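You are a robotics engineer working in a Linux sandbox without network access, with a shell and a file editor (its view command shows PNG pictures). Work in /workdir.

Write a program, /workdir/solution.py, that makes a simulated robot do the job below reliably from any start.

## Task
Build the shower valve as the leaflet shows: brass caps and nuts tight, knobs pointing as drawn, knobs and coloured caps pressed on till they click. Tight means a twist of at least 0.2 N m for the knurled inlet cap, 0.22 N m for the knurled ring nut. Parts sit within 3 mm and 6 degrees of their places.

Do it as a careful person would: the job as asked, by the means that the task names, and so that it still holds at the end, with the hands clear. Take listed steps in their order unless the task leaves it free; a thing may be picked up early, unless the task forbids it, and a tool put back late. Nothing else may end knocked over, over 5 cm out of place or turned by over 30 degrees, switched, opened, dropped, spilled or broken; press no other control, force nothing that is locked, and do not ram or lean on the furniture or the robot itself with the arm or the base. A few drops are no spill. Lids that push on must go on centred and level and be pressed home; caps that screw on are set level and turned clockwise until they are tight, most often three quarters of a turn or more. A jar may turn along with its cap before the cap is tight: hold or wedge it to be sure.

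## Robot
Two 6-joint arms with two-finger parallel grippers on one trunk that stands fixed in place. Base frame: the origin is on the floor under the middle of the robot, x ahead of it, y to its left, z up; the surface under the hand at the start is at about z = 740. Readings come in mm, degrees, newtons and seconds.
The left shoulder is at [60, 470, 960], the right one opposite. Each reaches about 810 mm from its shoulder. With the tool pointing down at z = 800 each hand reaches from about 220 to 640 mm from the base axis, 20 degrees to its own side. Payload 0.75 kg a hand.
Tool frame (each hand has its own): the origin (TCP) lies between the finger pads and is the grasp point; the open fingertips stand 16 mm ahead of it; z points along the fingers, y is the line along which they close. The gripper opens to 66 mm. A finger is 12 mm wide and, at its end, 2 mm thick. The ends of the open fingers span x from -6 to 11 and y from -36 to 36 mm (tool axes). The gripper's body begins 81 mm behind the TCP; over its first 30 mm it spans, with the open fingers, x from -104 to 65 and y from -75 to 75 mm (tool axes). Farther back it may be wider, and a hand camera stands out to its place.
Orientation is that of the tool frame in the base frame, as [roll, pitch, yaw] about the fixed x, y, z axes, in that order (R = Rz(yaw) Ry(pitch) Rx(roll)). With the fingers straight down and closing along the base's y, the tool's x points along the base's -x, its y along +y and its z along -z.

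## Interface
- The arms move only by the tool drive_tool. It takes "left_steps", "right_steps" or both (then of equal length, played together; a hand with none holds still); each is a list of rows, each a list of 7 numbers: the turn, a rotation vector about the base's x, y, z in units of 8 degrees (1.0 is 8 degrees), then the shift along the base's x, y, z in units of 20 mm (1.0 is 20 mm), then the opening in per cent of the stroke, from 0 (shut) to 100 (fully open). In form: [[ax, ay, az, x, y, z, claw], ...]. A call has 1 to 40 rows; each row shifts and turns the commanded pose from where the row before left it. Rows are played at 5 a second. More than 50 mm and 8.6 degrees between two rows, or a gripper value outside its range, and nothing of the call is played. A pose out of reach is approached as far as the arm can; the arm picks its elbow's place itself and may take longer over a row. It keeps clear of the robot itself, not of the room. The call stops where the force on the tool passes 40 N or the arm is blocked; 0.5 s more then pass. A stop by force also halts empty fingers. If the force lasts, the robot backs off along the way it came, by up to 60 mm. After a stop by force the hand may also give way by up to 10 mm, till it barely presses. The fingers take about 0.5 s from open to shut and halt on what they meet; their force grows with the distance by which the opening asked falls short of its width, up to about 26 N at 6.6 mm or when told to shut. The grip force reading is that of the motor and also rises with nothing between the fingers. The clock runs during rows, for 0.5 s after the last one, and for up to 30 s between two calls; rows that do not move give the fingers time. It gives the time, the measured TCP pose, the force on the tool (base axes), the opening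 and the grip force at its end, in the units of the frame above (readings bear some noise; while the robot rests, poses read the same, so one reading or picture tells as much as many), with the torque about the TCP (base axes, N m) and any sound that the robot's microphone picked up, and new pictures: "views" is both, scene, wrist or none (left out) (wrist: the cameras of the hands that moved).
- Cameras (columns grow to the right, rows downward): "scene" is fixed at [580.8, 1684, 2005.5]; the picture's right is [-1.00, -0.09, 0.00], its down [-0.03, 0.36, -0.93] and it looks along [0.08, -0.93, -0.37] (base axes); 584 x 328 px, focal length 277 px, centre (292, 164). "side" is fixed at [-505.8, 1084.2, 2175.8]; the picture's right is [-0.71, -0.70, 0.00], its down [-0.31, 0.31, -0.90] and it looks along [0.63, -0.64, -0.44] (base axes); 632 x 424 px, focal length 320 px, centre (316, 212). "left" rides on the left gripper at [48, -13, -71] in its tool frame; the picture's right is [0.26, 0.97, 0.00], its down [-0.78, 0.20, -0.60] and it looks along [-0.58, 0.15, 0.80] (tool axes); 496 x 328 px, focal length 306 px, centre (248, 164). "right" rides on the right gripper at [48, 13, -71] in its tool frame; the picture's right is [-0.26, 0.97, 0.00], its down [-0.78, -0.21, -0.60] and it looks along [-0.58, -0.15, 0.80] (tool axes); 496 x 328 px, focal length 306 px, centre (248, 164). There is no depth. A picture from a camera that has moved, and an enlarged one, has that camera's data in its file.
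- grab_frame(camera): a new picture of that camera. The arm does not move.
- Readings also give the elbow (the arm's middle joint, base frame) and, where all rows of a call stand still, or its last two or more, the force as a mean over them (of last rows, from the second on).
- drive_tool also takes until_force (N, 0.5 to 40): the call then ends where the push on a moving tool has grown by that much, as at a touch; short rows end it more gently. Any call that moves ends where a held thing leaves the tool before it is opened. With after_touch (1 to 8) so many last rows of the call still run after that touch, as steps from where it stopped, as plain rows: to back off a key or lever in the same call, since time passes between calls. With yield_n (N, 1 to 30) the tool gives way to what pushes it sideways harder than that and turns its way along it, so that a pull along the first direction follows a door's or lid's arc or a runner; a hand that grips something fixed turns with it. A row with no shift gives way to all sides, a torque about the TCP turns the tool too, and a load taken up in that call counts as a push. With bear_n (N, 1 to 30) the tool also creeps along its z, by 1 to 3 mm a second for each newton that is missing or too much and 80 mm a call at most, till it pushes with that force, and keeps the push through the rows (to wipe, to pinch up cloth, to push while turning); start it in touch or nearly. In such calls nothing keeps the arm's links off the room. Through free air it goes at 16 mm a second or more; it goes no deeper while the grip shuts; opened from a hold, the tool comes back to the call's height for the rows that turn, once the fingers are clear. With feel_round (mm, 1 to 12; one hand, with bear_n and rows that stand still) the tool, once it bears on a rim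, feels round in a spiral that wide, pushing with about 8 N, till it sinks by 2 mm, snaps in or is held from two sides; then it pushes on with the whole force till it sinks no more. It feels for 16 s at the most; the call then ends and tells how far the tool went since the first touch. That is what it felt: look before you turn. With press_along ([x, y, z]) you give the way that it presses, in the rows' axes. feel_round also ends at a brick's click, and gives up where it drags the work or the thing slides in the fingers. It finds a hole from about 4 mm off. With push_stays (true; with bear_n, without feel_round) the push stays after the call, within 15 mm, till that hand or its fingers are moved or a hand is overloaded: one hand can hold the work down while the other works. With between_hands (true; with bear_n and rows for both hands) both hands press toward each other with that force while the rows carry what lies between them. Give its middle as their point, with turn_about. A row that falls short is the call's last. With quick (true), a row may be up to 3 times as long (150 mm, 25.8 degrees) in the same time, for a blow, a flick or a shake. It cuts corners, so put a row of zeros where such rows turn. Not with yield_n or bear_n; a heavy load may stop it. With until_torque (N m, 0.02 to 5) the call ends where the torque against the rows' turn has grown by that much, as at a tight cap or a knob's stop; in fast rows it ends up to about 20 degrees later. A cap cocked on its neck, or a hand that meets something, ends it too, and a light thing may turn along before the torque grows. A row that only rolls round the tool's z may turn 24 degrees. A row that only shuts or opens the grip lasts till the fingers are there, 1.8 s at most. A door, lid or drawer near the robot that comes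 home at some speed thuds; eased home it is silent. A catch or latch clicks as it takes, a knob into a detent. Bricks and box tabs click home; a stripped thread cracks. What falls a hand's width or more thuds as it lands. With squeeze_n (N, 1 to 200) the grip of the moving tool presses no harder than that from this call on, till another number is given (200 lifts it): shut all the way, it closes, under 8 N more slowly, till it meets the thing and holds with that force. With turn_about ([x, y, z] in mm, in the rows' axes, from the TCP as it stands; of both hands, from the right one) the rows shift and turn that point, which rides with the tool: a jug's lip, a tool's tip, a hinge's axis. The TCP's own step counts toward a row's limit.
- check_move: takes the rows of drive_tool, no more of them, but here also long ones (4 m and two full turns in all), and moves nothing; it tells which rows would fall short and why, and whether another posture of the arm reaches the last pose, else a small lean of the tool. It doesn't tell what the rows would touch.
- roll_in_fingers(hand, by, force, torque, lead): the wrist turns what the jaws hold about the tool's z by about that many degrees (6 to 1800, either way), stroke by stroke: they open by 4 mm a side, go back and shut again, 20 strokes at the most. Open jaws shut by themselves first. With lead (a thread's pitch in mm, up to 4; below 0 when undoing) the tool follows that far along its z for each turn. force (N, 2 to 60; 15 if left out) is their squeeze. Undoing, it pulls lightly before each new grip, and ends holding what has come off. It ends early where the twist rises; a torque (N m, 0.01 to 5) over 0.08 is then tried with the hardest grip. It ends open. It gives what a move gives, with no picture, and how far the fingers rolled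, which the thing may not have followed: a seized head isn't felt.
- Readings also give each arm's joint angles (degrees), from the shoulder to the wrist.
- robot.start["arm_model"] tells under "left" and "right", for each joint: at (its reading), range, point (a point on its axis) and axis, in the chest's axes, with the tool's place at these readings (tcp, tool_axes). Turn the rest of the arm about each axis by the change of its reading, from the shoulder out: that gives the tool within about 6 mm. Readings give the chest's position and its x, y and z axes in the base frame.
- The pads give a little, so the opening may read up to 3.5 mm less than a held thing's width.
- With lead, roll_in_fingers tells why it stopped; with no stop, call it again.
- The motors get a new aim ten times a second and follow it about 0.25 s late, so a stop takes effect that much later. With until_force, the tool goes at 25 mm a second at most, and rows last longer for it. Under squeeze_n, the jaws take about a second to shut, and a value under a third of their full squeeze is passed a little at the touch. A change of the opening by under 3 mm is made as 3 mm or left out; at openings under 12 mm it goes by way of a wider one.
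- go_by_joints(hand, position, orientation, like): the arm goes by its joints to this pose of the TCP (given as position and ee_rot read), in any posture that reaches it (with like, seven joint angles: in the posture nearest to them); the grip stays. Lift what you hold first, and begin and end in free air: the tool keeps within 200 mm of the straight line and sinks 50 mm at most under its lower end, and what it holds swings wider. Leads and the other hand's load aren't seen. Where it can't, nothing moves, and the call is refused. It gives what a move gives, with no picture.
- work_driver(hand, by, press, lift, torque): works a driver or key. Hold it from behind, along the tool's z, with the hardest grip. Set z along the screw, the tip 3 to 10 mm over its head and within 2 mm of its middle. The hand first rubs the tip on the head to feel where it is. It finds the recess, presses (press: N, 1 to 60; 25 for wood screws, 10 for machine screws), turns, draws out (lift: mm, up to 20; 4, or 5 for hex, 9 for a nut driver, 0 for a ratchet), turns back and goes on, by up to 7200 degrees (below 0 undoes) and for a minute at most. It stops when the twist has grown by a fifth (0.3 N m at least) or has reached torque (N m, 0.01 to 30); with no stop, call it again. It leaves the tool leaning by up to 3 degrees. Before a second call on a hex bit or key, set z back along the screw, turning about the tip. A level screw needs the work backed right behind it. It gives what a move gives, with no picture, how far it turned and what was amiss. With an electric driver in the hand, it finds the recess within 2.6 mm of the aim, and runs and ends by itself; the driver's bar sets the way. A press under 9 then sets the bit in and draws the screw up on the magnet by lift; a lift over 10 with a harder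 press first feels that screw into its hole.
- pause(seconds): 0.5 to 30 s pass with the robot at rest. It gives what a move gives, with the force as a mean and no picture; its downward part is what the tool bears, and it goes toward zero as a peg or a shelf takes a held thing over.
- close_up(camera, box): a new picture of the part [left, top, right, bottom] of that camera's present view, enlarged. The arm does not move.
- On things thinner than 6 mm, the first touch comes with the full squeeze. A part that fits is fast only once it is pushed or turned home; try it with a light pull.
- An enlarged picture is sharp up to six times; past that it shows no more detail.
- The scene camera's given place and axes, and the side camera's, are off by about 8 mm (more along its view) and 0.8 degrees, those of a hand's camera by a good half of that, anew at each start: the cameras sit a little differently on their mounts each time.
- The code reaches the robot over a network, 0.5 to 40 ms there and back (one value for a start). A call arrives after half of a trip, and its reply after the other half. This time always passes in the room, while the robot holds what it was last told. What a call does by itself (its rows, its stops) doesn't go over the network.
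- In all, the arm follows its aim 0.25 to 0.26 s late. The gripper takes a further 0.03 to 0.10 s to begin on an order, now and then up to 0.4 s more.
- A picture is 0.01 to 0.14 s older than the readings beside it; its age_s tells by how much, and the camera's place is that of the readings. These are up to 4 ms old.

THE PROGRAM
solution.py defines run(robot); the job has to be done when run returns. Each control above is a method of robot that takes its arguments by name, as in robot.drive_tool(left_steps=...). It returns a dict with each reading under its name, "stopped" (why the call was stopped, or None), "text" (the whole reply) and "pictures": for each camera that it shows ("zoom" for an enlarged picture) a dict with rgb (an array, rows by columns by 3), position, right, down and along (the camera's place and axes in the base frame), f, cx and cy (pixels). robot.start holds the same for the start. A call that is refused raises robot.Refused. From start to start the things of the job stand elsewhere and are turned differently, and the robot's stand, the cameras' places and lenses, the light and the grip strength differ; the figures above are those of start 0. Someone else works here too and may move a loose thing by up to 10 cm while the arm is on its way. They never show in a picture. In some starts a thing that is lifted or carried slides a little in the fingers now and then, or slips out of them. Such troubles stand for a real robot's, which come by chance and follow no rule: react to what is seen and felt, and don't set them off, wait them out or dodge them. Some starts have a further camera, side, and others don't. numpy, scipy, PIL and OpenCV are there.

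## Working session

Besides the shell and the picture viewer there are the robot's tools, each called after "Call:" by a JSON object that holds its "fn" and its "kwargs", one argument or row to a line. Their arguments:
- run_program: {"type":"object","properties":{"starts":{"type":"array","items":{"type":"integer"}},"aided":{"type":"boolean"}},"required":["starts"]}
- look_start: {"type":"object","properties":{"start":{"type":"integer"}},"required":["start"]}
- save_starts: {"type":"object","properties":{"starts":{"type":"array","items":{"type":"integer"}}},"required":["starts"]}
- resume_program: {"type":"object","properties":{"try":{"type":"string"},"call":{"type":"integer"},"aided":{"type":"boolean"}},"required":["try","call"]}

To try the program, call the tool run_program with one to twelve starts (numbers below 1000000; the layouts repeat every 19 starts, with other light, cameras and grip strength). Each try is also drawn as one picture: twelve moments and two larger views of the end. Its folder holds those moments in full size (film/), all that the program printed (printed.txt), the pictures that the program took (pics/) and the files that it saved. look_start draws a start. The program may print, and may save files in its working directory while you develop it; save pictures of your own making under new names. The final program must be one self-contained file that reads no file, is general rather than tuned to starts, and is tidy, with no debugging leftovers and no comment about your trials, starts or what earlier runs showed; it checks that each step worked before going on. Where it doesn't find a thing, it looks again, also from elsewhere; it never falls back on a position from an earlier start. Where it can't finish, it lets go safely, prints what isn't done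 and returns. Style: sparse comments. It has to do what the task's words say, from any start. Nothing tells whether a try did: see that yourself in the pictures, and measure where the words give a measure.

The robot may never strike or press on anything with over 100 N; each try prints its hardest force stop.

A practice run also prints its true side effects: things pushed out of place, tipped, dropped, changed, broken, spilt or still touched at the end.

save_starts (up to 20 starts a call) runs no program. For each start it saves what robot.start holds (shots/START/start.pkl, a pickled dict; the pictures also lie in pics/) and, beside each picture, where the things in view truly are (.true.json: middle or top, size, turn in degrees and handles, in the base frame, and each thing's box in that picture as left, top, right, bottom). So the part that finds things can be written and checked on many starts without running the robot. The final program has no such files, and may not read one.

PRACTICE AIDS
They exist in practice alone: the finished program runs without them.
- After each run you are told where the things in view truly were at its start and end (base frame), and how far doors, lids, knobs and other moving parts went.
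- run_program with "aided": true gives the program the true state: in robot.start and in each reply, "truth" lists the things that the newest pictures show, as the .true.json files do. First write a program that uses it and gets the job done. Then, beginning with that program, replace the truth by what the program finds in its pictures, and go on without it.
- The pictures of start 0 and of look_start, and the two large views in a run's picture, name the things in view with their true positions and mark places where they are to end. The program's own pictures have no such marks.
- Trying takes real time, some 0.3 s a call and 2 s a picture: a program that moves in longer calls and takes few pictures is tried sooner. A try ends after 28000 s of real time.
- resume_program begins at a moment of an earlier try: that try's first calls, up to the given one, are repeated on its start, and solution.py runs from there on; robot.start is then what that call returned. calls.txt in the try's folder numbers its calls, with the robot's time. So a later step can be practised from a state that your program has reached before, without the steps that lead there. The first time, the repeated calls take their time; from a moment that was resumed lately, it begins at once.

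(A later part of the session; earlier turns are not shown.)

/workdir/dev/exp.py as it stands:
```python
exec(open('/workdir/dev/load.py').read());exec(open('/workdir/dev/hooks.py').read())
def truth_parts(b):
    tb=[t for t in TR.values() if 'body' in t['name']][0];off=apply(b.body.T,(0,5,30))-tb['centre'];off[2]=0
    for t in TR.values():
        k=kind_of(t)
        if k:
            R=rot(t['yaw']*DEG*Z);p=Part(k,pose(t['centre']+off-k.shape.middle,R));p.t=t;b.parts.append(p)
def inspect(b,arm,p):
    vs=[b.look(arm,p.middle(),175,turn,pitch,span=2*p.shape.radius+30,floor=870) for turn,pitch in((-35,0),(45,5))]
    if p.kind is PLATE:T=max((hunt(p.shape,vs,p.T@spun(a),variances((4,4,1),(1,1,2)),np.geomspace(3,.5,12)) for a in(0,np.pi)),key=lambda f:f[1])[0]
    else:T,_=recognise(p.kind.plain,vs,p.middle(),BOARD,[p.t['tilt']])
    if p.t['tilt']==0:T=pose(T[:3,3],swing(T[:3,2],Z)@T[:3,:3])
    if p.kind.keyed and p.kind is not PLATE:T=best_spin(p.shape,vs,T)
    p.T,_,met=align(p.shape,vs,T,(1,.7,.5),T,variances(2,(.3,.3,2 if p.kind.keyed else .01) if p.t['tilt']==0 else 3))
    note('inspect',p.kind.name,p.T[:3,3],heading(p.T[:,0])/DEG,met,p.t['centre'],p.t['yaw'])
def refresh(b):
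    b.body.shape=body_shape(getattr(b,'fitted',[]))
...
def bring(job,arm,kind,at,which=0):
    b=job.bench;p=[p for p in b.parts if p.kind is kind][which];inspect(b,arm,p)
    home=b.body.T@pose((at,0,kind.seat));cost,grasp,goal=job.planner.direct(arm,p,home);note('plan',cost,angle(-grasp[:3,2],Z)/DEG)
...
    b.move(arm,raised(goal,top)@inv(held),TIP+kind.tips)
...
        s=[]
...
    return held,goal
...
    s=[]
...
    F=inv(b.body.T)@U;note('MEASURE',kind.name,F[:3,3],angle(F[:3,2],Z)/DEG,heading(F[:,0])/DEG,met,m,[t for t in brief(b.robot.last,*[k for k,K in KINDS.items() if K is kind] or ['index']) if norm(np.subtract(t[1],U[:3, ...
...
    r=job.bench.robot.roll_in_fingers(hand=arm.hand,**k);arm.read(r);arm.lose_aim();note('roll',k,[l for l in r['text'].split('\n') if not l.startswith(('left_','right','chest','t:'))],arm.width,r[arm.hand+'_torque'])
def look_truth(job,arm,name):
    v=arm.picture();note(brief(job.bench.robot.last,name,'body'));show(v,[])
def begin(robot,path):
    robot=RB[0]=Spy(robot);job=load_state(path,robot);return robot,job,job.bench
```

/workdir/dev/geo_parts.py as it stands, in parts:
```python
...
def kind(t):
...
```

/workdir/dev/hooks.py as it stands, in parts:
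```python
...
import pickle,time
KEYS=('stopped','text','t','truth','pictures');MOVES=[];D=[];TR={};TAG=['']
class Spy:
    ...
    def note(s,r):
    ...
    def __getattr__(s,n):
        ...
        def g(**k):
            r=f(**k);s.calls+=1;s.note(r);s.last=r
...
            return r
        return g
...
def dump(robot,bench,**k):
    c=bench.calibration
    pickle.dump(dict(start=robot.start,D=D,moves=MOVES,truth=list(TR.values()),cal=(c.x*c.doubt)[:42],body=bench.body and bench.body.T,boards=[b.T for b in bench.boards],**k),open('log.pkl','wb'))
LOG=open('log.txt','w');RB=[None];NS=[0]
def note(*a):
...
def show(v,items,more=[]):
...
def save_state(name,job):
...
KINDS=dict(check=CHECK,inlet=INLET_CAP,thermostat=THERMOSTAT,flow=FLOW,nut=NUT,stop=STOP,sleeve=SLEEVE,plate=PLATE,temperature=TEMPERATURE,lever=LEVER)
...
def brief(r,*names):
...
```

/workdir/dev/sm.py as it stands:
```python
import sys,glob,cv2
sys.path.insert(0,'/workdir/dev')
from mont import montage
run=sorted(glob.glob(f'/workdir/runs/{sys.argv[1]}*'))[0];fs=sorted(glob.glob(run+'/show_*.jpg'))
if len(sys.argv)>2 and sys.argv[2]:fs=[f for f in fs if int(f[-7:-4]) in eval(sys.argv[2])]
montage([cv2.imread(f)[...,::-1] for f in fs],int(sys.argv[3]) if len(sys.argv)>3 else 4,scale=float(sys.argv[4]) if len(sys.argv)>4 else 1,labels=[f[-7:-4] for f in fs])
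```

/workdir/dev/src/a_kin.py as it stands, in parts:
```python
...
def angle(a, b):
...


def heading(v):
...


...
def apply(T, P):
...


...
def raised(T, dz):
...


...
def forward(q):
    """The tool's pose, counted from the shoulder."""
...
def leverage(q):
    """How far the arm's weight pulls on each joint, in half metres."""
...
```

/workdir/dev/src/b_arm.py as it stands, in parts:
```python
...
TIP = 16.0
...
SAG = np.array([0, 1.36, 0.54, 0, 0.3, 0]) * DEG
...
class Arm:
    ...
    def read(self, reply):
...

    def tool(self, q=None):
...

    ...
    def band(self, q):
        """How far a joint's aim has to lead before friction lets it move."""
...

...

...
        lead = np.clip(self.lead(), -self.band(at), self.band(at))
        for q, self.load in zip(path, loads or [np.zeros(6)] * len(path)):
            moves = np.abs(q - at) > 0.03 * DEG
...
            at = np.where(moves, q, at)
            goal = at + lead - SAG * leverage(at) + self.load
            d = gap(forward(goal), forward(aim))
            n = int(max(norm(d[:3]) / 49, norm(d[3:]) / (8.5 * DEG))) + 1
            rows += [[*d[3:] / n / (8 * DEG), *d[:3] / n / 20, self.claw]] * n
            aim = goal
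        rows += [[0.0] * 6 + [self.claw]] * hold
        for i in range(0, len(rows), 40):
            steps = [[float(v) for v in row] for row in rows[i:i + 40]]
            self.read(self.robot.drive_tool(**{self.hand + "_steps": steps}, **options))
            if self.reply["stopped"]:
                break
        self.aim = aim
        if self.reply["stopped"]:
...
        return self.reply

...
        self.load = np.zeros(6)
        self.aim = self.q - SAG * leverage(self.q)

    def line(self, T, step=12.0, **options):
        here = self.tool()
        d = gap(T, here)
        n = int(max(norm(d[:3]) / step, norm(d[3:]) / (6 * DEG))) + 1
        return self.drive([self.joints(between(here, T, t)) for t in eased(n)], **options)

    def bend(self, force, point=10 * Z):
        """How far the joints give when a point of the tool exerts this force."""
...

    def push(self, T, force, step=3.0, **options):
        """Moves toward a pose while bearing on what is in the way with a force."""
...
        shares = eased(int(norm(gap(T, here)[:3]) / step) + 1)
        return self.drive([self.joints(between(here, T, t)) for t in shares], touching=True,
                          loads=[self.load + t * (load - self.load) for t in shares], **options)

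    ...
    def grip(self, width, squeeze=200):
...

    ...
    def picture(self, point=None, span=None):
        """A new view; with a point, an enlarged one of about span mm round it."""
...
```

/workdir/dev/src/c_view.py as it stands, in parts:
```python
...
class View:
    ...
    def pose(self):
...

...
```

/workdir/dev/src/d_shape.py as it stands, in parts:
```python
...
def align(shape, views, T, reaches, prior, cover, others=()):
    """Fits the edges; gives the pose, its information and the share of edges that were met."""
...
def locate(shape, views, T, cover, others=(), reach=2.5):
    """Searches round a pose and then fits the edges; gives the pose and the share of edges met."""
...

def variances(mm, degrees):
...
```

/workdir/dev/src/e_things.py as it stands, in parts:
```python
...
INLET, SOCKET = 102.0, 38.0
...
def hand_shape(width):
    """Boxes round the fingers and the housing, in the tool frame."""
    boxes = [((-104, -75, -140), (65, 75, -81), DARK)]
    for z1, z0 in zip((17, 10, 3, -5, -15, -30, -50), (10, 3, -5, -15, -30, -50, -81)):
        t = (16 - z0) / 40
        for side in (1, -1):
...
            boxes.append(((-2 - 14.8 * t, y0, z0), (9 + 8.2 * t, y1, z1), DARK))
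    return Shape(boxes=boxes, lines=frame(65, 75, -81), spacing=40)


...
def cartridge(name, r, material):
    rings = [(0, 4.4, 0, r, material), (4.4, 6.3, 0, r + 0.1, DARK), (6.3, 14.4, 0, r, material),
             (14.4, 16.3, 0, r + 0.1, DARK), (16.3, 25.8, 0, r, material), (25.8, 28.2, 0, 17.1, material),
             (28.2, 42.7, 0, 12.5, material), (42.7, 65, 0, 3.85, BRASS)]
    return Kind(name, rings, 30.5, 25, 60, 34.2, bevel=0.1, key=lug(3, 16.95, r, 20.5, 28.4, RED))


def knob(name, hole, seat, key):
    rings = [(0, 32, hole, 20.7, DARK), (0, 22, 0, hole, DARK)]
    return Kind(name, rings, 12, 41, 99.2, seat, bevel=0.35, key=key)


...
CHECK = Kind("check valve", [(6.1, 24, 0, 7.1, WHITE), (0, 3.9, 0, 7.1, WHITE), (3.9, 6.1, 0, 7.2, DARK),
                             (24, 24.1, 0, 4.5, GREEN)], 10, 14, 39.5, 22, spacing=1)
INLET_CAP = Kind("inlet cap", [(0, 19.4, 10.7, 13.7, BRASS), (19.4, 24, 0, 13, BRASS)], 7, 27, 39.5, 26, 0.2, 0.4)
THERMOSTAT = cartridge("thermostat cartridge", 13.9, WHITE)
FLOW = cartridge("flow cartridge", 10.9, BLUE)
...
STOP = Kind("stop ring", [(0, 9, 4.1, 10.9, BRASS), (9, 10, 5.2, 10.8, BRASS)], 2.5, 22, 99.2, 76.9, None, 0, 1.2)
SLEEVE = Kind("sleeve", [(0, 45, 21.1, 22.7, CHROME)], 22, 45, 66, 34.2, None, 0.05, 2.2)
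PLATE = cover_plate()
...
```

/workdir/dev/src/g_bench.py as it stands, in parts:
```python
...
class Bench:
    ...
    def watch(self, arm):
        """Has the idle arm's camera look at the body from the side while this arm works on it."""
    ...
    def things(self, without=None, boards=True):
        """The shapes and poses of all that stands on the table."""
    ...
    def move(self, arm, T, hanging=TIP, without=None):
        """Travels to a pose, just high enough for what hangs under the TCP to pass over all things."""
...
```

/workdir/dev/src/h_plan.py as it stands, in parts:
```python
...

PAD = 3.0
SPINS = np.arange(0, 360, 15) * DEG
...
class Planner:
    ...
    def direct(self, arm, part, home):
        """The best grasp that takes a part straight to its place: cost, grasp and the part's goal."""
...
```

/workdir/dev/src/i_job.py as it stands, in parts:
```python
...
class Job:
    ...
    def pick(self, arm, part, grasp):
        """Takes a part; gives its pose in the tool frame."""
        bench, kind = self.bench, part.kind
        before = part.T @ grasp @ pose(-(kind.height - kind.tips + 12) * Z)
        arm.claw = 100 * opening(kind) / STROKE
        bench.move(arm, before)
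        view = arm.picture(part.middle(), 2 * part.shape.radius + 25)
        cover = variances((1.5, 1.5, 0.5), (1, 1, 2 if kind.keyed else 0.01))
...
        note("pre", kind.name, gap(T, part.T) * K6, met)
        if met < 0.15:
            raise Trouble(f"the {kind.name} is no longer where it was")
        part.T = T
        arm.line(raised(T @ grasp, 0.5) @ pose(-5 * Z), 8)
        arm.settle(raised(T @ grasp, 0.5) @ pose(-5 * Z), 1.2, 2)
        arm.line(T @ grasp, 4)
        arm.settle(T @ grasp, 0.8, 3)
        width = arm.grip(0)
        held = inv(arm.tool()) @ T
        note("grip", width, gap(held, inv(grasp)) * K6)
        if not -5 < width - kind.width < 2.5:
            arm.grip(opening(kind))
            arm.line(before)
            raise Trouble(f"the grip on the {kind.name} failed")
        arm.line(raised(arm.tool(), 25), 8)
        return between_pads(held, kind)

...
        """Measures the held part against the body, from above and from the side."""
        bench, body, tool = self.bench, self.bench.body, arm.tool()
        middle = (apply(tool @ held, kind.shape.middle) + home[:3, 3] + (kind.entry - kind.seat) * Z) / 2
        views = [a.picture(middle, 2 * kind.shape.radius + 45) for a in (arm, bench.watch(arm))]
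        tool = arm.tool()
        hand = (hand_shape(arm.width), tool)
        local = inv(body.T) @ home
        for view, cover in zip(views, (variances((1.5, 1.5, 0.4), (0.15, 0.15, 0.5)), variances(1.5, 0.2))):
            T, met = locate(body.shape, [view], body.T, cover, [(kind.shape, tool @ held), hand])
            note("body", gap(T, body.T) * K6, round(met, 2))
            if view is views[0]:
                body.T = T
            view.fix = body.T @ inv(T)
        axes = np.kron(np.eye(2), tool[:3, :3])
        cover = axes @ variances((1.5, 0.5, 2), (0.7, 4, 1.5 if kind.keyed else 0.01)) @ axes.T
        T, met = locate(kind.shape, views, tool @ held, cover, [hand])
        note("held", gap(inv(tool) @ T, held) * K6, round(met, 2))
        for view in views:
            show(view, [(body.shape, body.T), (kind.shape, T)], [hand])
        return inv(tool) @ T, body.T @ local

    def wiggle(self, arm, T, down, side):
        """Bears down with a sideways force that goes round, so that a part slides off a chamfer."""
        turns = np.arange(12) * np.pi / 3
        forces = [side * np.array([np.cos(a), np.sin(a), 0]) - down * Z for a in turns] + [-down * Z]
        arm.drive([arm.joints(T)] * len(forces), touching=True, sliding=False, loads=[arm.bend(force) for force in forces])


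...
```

View /tmp/m.png

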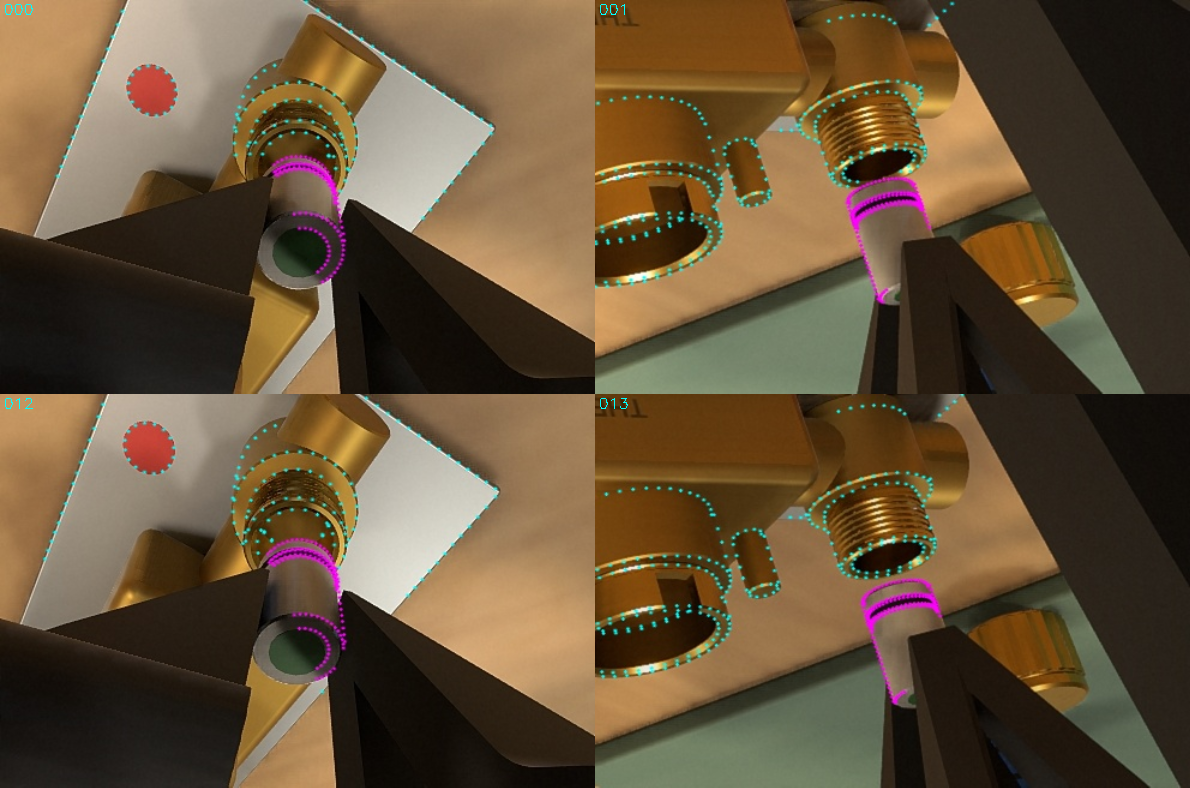

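```bash
cd /workdir/dev
python3 - <<'E'
p='src/b_arm.py'
s=open(p).read()
a=s.index('    def resync');b=s.index('    def line(')
s=s[:a]+'''    def drive(self, path, hold=0, loads=None, touching=False, sliding=True, **options):
        """Plays one row for each set of joint angles, with sag, friction and loads made up for."""
        start, at, aim, rows = self.q, self.q, self.aim, []
        lead = np.clip(self.lead(), -self.band(at), self.band(at))
        for q, self.load in zip(path, loads or [np.zeros(6)] * len(path)):
            moves = np.abs(q - at) > 0.03 * DEG
            lead = np.where(moves, np.sign(q - at) * self.band(q), lead) * sliding
            at = np.where(moves, q, at)
            goal = at + lead - SAG * leverage(at) + self.load
            d = gap(forward(goal), forward(aim))
            n = int(max(norm(d[:3]) / 49, norm(d[3:]) / (8.5 * DEG))) + 1
            rows += [[*d[3:] / n / (8 * DEG), *d[:3] / n / 20, self.claw]] * n
            aim = goal
        rows += [[0.0] * 6 + [self.claw]] * hold
        for i in range(0, len(rows), 40):
            steps = [[float(v) for v in row] for row in rows[i:i + 40]]
            self.read(self.robot.drive_tool(**{self.hand + "_steps": steps}, **options))
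            if self.reply["stopped"]:
                break
        self.aim = aim
        if self.reply["stopped"]:
            self.lose_aim()
        elif len(path) and not touching:
            miss = at - self.q
            self.aim = aim - miss * (1 if max(abs(at - start)) > 8 * DEG or max(abs(miss)) > DEG else 0.5)
        return self.reply

    def lose_aim(self):
        """After a stop, or a move that the robot steered itself, the aim is about where the arm is."""
        self.load = np.zeros(6)
        self.aim = self.q - SAG * leverage(self.q)

'''+s[b:]
s=s.replace('''        here, load = self.tool(), self.bend(force)''','''        here, load = self.tool(), self.bend(-force * Z)''')
open(p,'w').write(s)
p='src/i_job.py'
s=open(p).read()
s=s.replace("touching=True, loads=[arm.bend","touching=True, sliding=False, loads=[arm.bend")
s=s.replace("def sight(self, arm, kind, held, home, wide):","def sight(self, arm, kind, held, home):")
s=s.replace("        reaches = (2, 1.5, 1, 0.7, 0.5, 0.5) if wide else (1, 0.7, 0.5)\n","")
s=s.replace("variances((1.5, 0.5, 2), (0.7, 3, 1.5","variances((1.5, 0.5, 2), (0.7, 4, 1.5")
s=s.replace("        T, _, met = align(part.shape, [view], part.T, (2, 1.5, 1, 0.7, 0.5, 0.5), part.T, cover, bench.things(part, False))","        T, met = locate(part.shape, [view], part.T, cover, bench.things(part, False))")
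open(p,'w').write(s)
p='src/e_things.py'
s=open(p).read()
s=s.replace("GREEN)], 15, 14,","GREEN)], 10, 14,").replace("BRASS)], 8, 27,","BRASS)], 7, 27,").replace("rings, 31.5, 25","rings, 30.5, 25").replace("CHROME)], 30, 45","CHROME)], 22, 45").replace("rings, 16, 41","rings, 12, 41")
s=s.replace("y0, y1 = sorted(side * (width / 2 + np.array([1, 3 + 17.1 * t])))","y0, y1 = sorted(side * (width / 2 + np.array([1 + 4 * t, 3 + 17.1 * t])))")
open(p,'w').write(s)
p='src/h_plan.py'
s=open(p).read()
s=s.replace("PAD = 1.5","PAD = 3.0")
open(p,'w').write(s)
p='hooks.py'
s=open(p).read()
s=s.replace("dq>.4 and note('drift',self.hand,dq,'left_position' in self.robot.last);","")
s=s.replace("r=f(**k);s.calls+=1;s.note(r);s.last=r;return r","""r=f(**k);s.calls+=1;s.note(r);s.last=r
            for key in r:
                if key not in KEYS and not key.startswith(('left','right','chest')):note('KEY',key,r[key])
            if r.get('stopped'):note('STOP',n,r['stopped'])
            if n not in('grab_frame','close_up'):MOVES.append((n,k,{a:b for a,b in r.items() if a not in('pictures','truth','text')}))
            return r""")
s=s.replace("D=[];TR={};","KEYS=('stopped','text','t','truth','pictures');MOVES=[];D=[];TR={};").replace("dict(start=robot.start,D=D,","dict(start=robot.start,D=D,moves=MOVES,")
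open(p,'w').write(s)
s=open('exp.py').read()
a=s.index('def state(');b=s.index('def look_truth')
s=s[:a]+'''def foot(job,arm,held):return (inv(job.bench.body.T)@arm.tool()@held)[:3,3]
def S(job,arm,held,at=0):return f"{(foot(job,arm,held)-(at,0,0)).round(1)}F{arm.force[2]:.0f}/{norm(arm.force[:2]):.0f}"
def bring(job,arm,kind,at,which=0):
    b=job.bench;p=[p for p in b.parts if p.kind is kind][which];inspect(b,arm,p)
    home=b.body.T@pose((at,0,kind.seat));cost,grasp,goal=job.planner.direct(arm,p,home);note('plan',cost,angle(-grasp[:3,2],Z)/DEG)
    held=job.pick(arm,p,grasp);b.parts.remove(p);up=kind.entry-kind.seat;b.watch(arm)
    top=max(up+12,b.body.shape.high[2]+10-kind.seat if abs(at)<50 else 0)
    b.move(arm,raised(goal,top)@inv(held),TIP+kind.tips)
    for attempt in range(6):
        to=lambda h:raised(goal,up+h)@inv(held)
        arm.line(to(8),6,touching=attempt>0)
        if attempt%2==0:held,goal=job.sight(arm,kind,held,goal)
        s=[]
        for h in(4.5,1.5):arm.line(to(h));s.append(S(job,arm,held,at))
        arm.line(to(-3.5),4,touching=True);s.append(S(job,arm,held,at))
        if foot(job,arm,held)[2]>kind.entry-2.8:job.wiggle(arm,to(-4),10,1.3);s.append('W'+S(job,arm,held,at))
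        arm.push(to(-6),3);s.append(S(job,arm,held,at));note(*s)
        if foot(job,arm,held)[2]<kind.entry-(3.5 if not kind.torque else 1.5):break
    return held,goal
def shove(job,arm,kind,at,held,goal,z,forces):
    s=[]
    for f in forces:
        zz=max(z,foot(job,arm,held)[2]-12);arm.push(raised(goal,zz-kind.seat)@inv(held),f);s.append(f'{f}:'+S(job,arm,held,at))
    note('shove',*s)
def release(job,arm,kind,up=30):
    arm.push(arm.tool(),0,sliding=False);arm.grip(min(kind.width+10,66));arm.line(arm.tool()@pose(-up*Z),8)
def tips_press(job,arm,kind,at,width,z,forces):
    arm.grip(width);R=arm.tool()[:3,:3];s=[];tip=pose((3.5,0,TIP))
    to=lambda h:pose(apply(job.bench.body.T,(at,0,h))-R@tip[:3,3],R)
    arm.line(to(foot(job,arm,tip)[2]-3));arm.line(to(z[0]+5));arm.line(to(z[0]+2))
    for f in forces:arm.push(to(max(z[1],foot(job,arm,tip)[2]-6)),f);s.append(f'{f}:'+S(job,arm,tip,at))
    note('tips',*s);arm.line(arm.tool()@pose(-30*Z),8,touching=True);arm.line(arm.tool()@pose(-5*Z))
def measure(job,arm,kind,at,z):
    b=job.bench;T=b.body.T@pose((at,0,z));v=b.watch(arm).picture(apply(T,kind.shape.middle),2*kind.shape.radius+45);hand=(hand_shape(arm.width),arm.tool())
    B,met=locate(b.body.shape,[v],b.body.T,variances(1.5,.2),[(kind.shape,T),hand]);v.fix=b.body.T@inv(B)
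    U,m=locate(kind.shape,[v],T,variances((.3,.3,3),(1,1,3 if kind.keyed else .01)),[(b.body.shape,b.body.T),hand],4);show(v,[(b.body.shape,b.body.T),(kind.shape,U)],[hand])
    F=inv(b.body.T)@U;note('MEASURE',kind.name,F[:3,3],angle(F[:3,2],Z)/DEG,heading(F[:,0])/DEG,met,m,[t for t in brief(b.robot.last,*[k for k,K in KINDS.items() if K is kind] or ['index']) if norm(np.subtract(t[1],U[:3,3])[:2])<20]);return F[2,3]
def fitted(job,kind,at):
    b=job.bench;b.fitted=getattr(b,'fitted',[])+[(kind,at)];refresh(b)
def roll(job,arm,**k):
    r=job.bench.robot.roll_in_fingers(hand=arm.hand,**k);arm.read(r);arm.lose_aim();note('roll',k,[l for l in r['text'].split('\\n') if not l.startswith(('left_','right','chest','t:'))],arm.width,r[arm.hand+'_torque'])
'''+s[b:]
open('exp.py','w').write(s)
E
cat > ../solution.py <<'E'
exec(open('/workdir/dev/exp.py').read())
def run(robot):
    robot,job,b=begin(robot,'/workdir/runs/013_start9/state_surveyed.pkl');L,R=b.arms;truth_parts(b);refresh(b)
    try:
        k,at=CHECK,-INLET;held,goal=bring(job,L,k,at);shove(job,L,k,at,held,goal,31,(5,10));release(job,L,k);z=measure(job,L,k,at,31)
        tips_press(job,L,k,at,0,(z+24,38),(3,6,10,15,20,25));k.seat=measure(job,L,k,at,foot(job,L,pose(TIP*Z))[2]-35-24);fitted(job,k,at);save_state('check',job)
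        k=INLET_CAP;held,goal=bring(job,L,k,at);shove(job,L,k,at,held,goal,26,(3,3));job.tmp=held,goal;save_state('cap',job)
        L.push(L.tool(),0,sliding=False);roll(job,L,by=720,force=20,torque=.3,lead=1.5);note(S(job,L,held,at))
        L.claw=60;L.line(L.tool()@pose(-30*Z));k.seat=measure(job,L,k,at,29);fitted(job,k,at)
        for k,at in((THERMOSTAT,-SOCKET),(FLOW,SOCKET)):
            held,goal=bring(job,L,k,at);shove(job,L,k,at,held,goal,33,(3,5,8,12,18,24));release(job,L,k,50);measure(job,L,k,at,foot(job,L,held)[2]-50);fitted(job,k,at)
        save_state('carts',job)
    finally: dump(robot,b)
E
```

```text
(no output)
```

Call:
{"fn": "resume_program", "kwargs": {
  "try": "013_start9",
  "call": 66,
  "aided": true
}}

```text
start 9: the program crashed; ended at 156 s after 54 calls; force stops 1, the hardest at 40 N; side effects: none; picture: runs/020_start9/film.png
truly, at the start (base frame, mm): shower valve body middle [397.0, 93.0, 770.0], turned -57.0 degrees; check valve insert middle [355.0, 399.0, 760.0], turned 147.0 degrees; chrome sleeve middle [393.0, -156.0, 770.0], turned -160.0 degrees; check valve insert middle [492.0, 402.0, 760.0], turned 56.0 degrees; chrome sleeve middle [390.0, -252.0, 770.0], turned -65.0 degrees; thermostat cartridge middle [408.0, 552.0, 780.0], turned 63.0 degrees; flow cartridge middle [402.0, 422.0, 780.0], turned 28.0 degrees; stop ring middle [473.0, 540.0, 753.0], turned -69.0 degrees; cover plate middle [470.0, -185.0, 760.0], turned -90.0 degrees; knurled inlet cap middle [471.0, 455.0, 760.0], turned 150.0 degrees; knurled inlet cap middle [359.0, 327.0, 760.0], turned -135.0 degrees; knurled ring nut middle [295.0, 539.0, 756.0], turned -141.0 degrees; knurled ring nut middle [289.0, 472.0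, 756.0], turned -92.0 degrees; temperature knob middle [300.0, -105.0, 764.0], turned -90.0 degrees; lever knob middle [268.0, -184.0, 764.0], turned -45.0 degrees; index cap middle [368.0, -84.0, 755.0], turned -138.0 degrees
truly, at the end (base frame, mm): shower valve body middle [397.0, 93.0, 770.0], turned -57.0 degrees; check valve insert middle [337.0, 176.0, 778.0], turned 119.0 degrees; chrome sleeve middle [393.0, -156.0, 770.0], turned -160.0 degrees; check valve insert middle [492.0, 402.0, 760.0], turned 56.0 degrees; chrome sleeve middle [390.0, -252.0, 770.0], turned -65.0 degrees; thermostat cartridge middle [408.0, 552.0, 780.0], turned 63.0 degrees; flow cartridge middle [402.0, 422.0, 780.0], turned 28.0 degrees; stop ring middle [473.0, 540.0, 753.0], turned -69.0 degrees; cover plate middle [470.0, -185.0, 760.0], turned -90.0 degrees; knurled inlet cap middle [432.0, 505.0, 760.0], turned 160.0 degrees; knurled inlet cap middle [359.0, 327.0, 760.0], turned -135.0 degrees; knurled ring nut middle [295.0, 539.0, 756.0], turned -141.0 degrees; knurled ring nut middle [289.0, 472.0, 756.0], turned -92.0 degrees; temperature knob middle [300.0, -105.0, 764.0], turned -90.0 degrees; lever knob middle [268.0, -184.0, 764.0], turned -45.0 degrees; index cap middle [368.0, -84.0, 755.0], turned -138.0 degrees
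Traceback (most recent call last):
  File "solution.py", line 7, in run
    k=INLET_CAP;held,goal=bring(job,L,k,at);shove(job,L,k,at,held,goal,26,(3,3));job.tmp=held,goal;save_state('cap',job)
                          ~~~~~^^^^^^^^^^^^
  File "<string>", line 23, in bring
  File "/workdir/dev/src/i_job.py", line 21, in pick
    raise Trouble(f"the {kind.name} is no longer where it was")
<run_path>.Trouble: the inlet cap is no longer where it was
```

```bash
cd /workdir/dev; ./lg "" "" 420; python3 sm.py 020 "" 5 .75
```

```text
69 KEY 3.60 times; it has an f, cx and cy of its own 
71 KEY 3.64 times; it has an f, cx and cy of its own 
71 inspect check valve [357.44 398.44 750.2] 0.75 0.4 [355.0, 399.0, 760.0] 147.0
71 plan 1.99 0.0
73 KEY 2.48 times; it has an f, cx and cy of its own 
73 pre check valve [-0.51 -0.02 0.17 0.03 1.03 -0.] 0.48
78 grip 13.0 [0.36 -0.59 0.38 0.11 0.02 0.26]
83 KEY 1.62 times; it has an f, cx and cy of its own 
84 KEY 5.00 times; it has an f, cx and cy of its own 
84 body [0.14 0.19 -0.16 -0.01 0.07 0.01] 0.5
84 body [-0.5 0.42 2.3 0.07 -0.03 0.01] 0.29
84 held [-0.74 0.15 1.59 -0.1 0.58 0.] 0.4
89 [-0.4 0.6 44.1]F2/1 [0.1 0.7 41.1]F1/1 [-0.4 0.4 37.9]F7/1 W[-0.6 -0. 36.2]F8/6 [-0.6 -0. 36.]F9/1
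95 [0.5 0.3 43.1]F0/2 [0.7 -0.2 42.1]F1/1 [-0.2 -0.4 37.5]F5/1 W[-0.9 -0.5 36.]F6/1 [-0.7 -0.5 35.]F9/1
97 shove 5:[0.1 -0.2 32.9]F12/2 10:[-0.2 -0.2 32.4]F15/2
101 KEY 5.00 times; it has an f, cx and cy of its own 
101 MEASURE check valve [-102.18 -0.18 32.74] 1.34 -0.0 0.26 0.43 [('check valve insert', [337.0, 176.0, 784.0], 120.0, 2, [772.0, 797.0])]
111 KEY stops so far 1, the hardest at 40 N
111 KEY stopped in row 5 (left hand) the force on the tool passed its limit at 40 N (the readings are from after the stop); the commanded pose is now the measured one
111 STOP drive_tool stopped in row 5 (left hand): the force on the tool passed its limit at 40 N (the readings are from after the stop); the commanded pose is now the measured one
111 tips 3:[0.7 0.6 57.1]F14/1 6:[1. 0.4 54.6]F14/3 10:[0.4 0.4 51.]F18/2 15:[0.6 0.5 51.]F33/2 20:[0.7 0.5 51.]F35/5 25:[1.2 -0.9 51.]F-1/1
112 KEY stops so far 1, the hardest at 40 N
113 KEY stops so far 1, the hardest at 40 N
114 KEY 5.00 times; it has an f, cx and cy of its own 
114 MEASURE check valve [-102.09 -0.08 26.34] 0.82 0.0 0.28 0.59 [('check valve insert', [337.0, 176.0, 778.0], 119.0, 1, [766.0, 790.0])]
114 STATE check call 114
115 KEY stops so far 1, the hardest at 40 N
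116 KEY 3.12 times; it has an f, cx and cy of its own 
117 KEY stops so far 1, the hardest at 40 N
118 KEY 3.16 times; it has an f, cx and cy of its own 
118 inspect inlet cap [474.46 454.67 747.95] 1.27 0.36 [471.0, 455.0, 760.0] 150.0
118 plan 0.0 0.0
119 KEY stops so far 1, the hardest at 40 N
120 KEY 2.14 times; it has an f, cx and cy of its own 
120 pre inlet cap [0. 0. 0. 0. 0. -0.] 0.0
```

View /tmp/m.png

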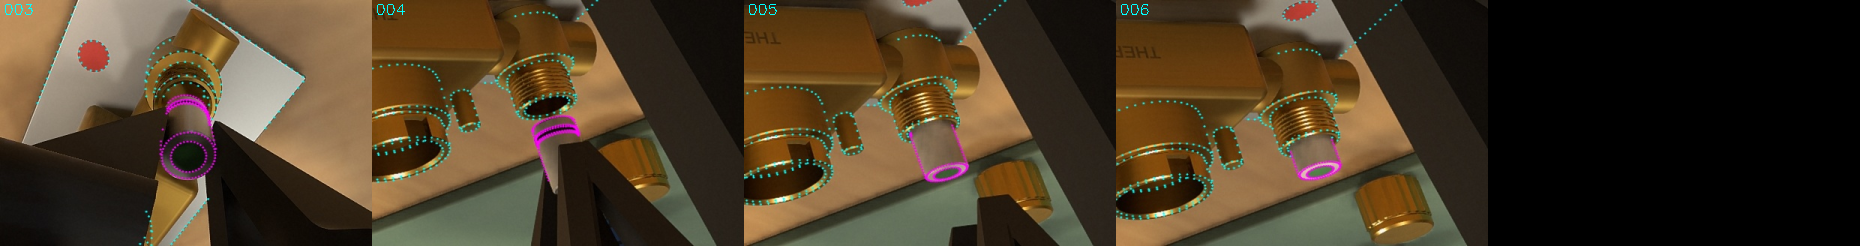

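```bash
cd /workdir; ls -la dev dev/src; wc -l dev/src/*.py dev/*.py
```

```text
dev:
total 108
drwxr-xr-x 4 agent agent 4096 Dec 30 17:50 .
drwxr-xr-x 7 agent agent 4096 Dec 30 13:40 ..
drwxr-xr-x 2 agent agent 4096 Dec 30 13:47 __pycache__
-rw-r--r-- 1 agent agent 4544 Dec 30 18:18 exp.py
-rw-r--r-- 1 agent agent 4488 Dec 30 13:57 fit.py
-rw-r--r-- 1 agent agent 5594 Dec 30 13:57 geo_body.py
-rw-r--r-- 1 agent agent 2707 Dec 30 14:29 geo_body2.py
-rw-r--r-- 1 agent agent 2819 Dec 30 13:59 geo_finger.py
-rw-r--r-- 1 agent agent 6434 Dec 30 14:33 geo_parts.py
-rw-r--r-- 1 agent agent 3490 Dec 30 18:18 hooks.py
-rw-r--r-- 1 agent agent 1173 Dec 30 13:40 kin.py
-rw-r--r-- 1 agent agent 1181 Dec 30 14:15 layouts.py
-rwxr-xr-x 1 agent agent  228 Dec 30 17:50 lg
-rw-r--r-- 1 agent agent 3137 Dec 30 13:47 lib0.py
-rw-r--r-- 1 agent agent  247 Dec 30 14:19 load.py
-rw-r--r-- 1 agent agent 1219 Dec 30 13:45 mont.py
-rw-r--r-- 1 agent agent 1056 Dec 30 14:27 off.py
-rw-r--r-- 1 agent agent 1607 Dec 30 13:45 sfm0.py
-rw-r--r-- 1 agent agent 3119 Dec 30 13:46 sfm1.py
-rw-r--r-- 1 agent agent  440 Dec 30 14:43 sm.py
drwxr-xr-x 2 agent agent 4096 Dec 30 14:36 src
-rw-r--r-- 1 agent agent 2455 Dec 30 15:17 t_bias.py
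-rw-r--r-- 1 agent agent 1972 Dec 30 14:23 t_cal.py

dev/src:
total 84
drwxr-xr-x 2 agent agent  4096 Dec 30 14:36 .
drwxr-xr-x 4 agent agent  4096 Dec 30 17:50 ..
-rw-r--r-- 1 agent agent  3398 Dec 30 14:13 a_kin.py
-rw-r--r-- 1 agent agent  9712 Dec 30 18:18 b_arm.py
-rw-r--r-- 1 agent agent  5691 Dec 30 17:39 c_view.py
-rw-r--r-- 1 agent agent 13657 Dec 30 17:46 d_shape.py
-rw-r--r-- 1 agent agent  6185 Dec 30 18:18 e_things.py
-rw-r--r-- 1 agent agent  5366 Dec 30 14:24 f_calib.py
-rw-r--r-- 1 agent agent  5670 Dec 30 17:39 g_bench.py
-rw-r--r-- 1 agent agent  4762 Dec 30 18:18 h_plan.py
-rw-r--r-- 1 agent agent  3550 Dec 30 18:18 i_job.py
   120 dev/src/a_kin.py
   204 dev/src/b_arm.py
   121 dev/src/c_view.py
   287 dev/src/d_shape.py
   117 dev/src/e_things.py
   115 dev/src/f_calib.py
   109 dev/src/g_bench.py
    99 dev/src/h_plan.py
    73 dev/src/i_job.py
    62 dev/exp.py
    76 dev/fit.py
    78 dev/geo_body.py
    34 dev/geo_body2.py
    54 dev/geo_finger.py
    73 dev/geo_parts.py
    63 dev/hooks.py
    23 dev/kin.py
    18 dev/layouts.py
    58 dev/lib0.py
     5 dev/load.py
    17 dev/mont.py
    21 dev/off.py
    28 dev/sfm0.py
    57 dev/sfm1.py
     6 dev/sm.py
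    36 dev/t_bias.py
    28 dev/t_cal.py
  1982 total
```

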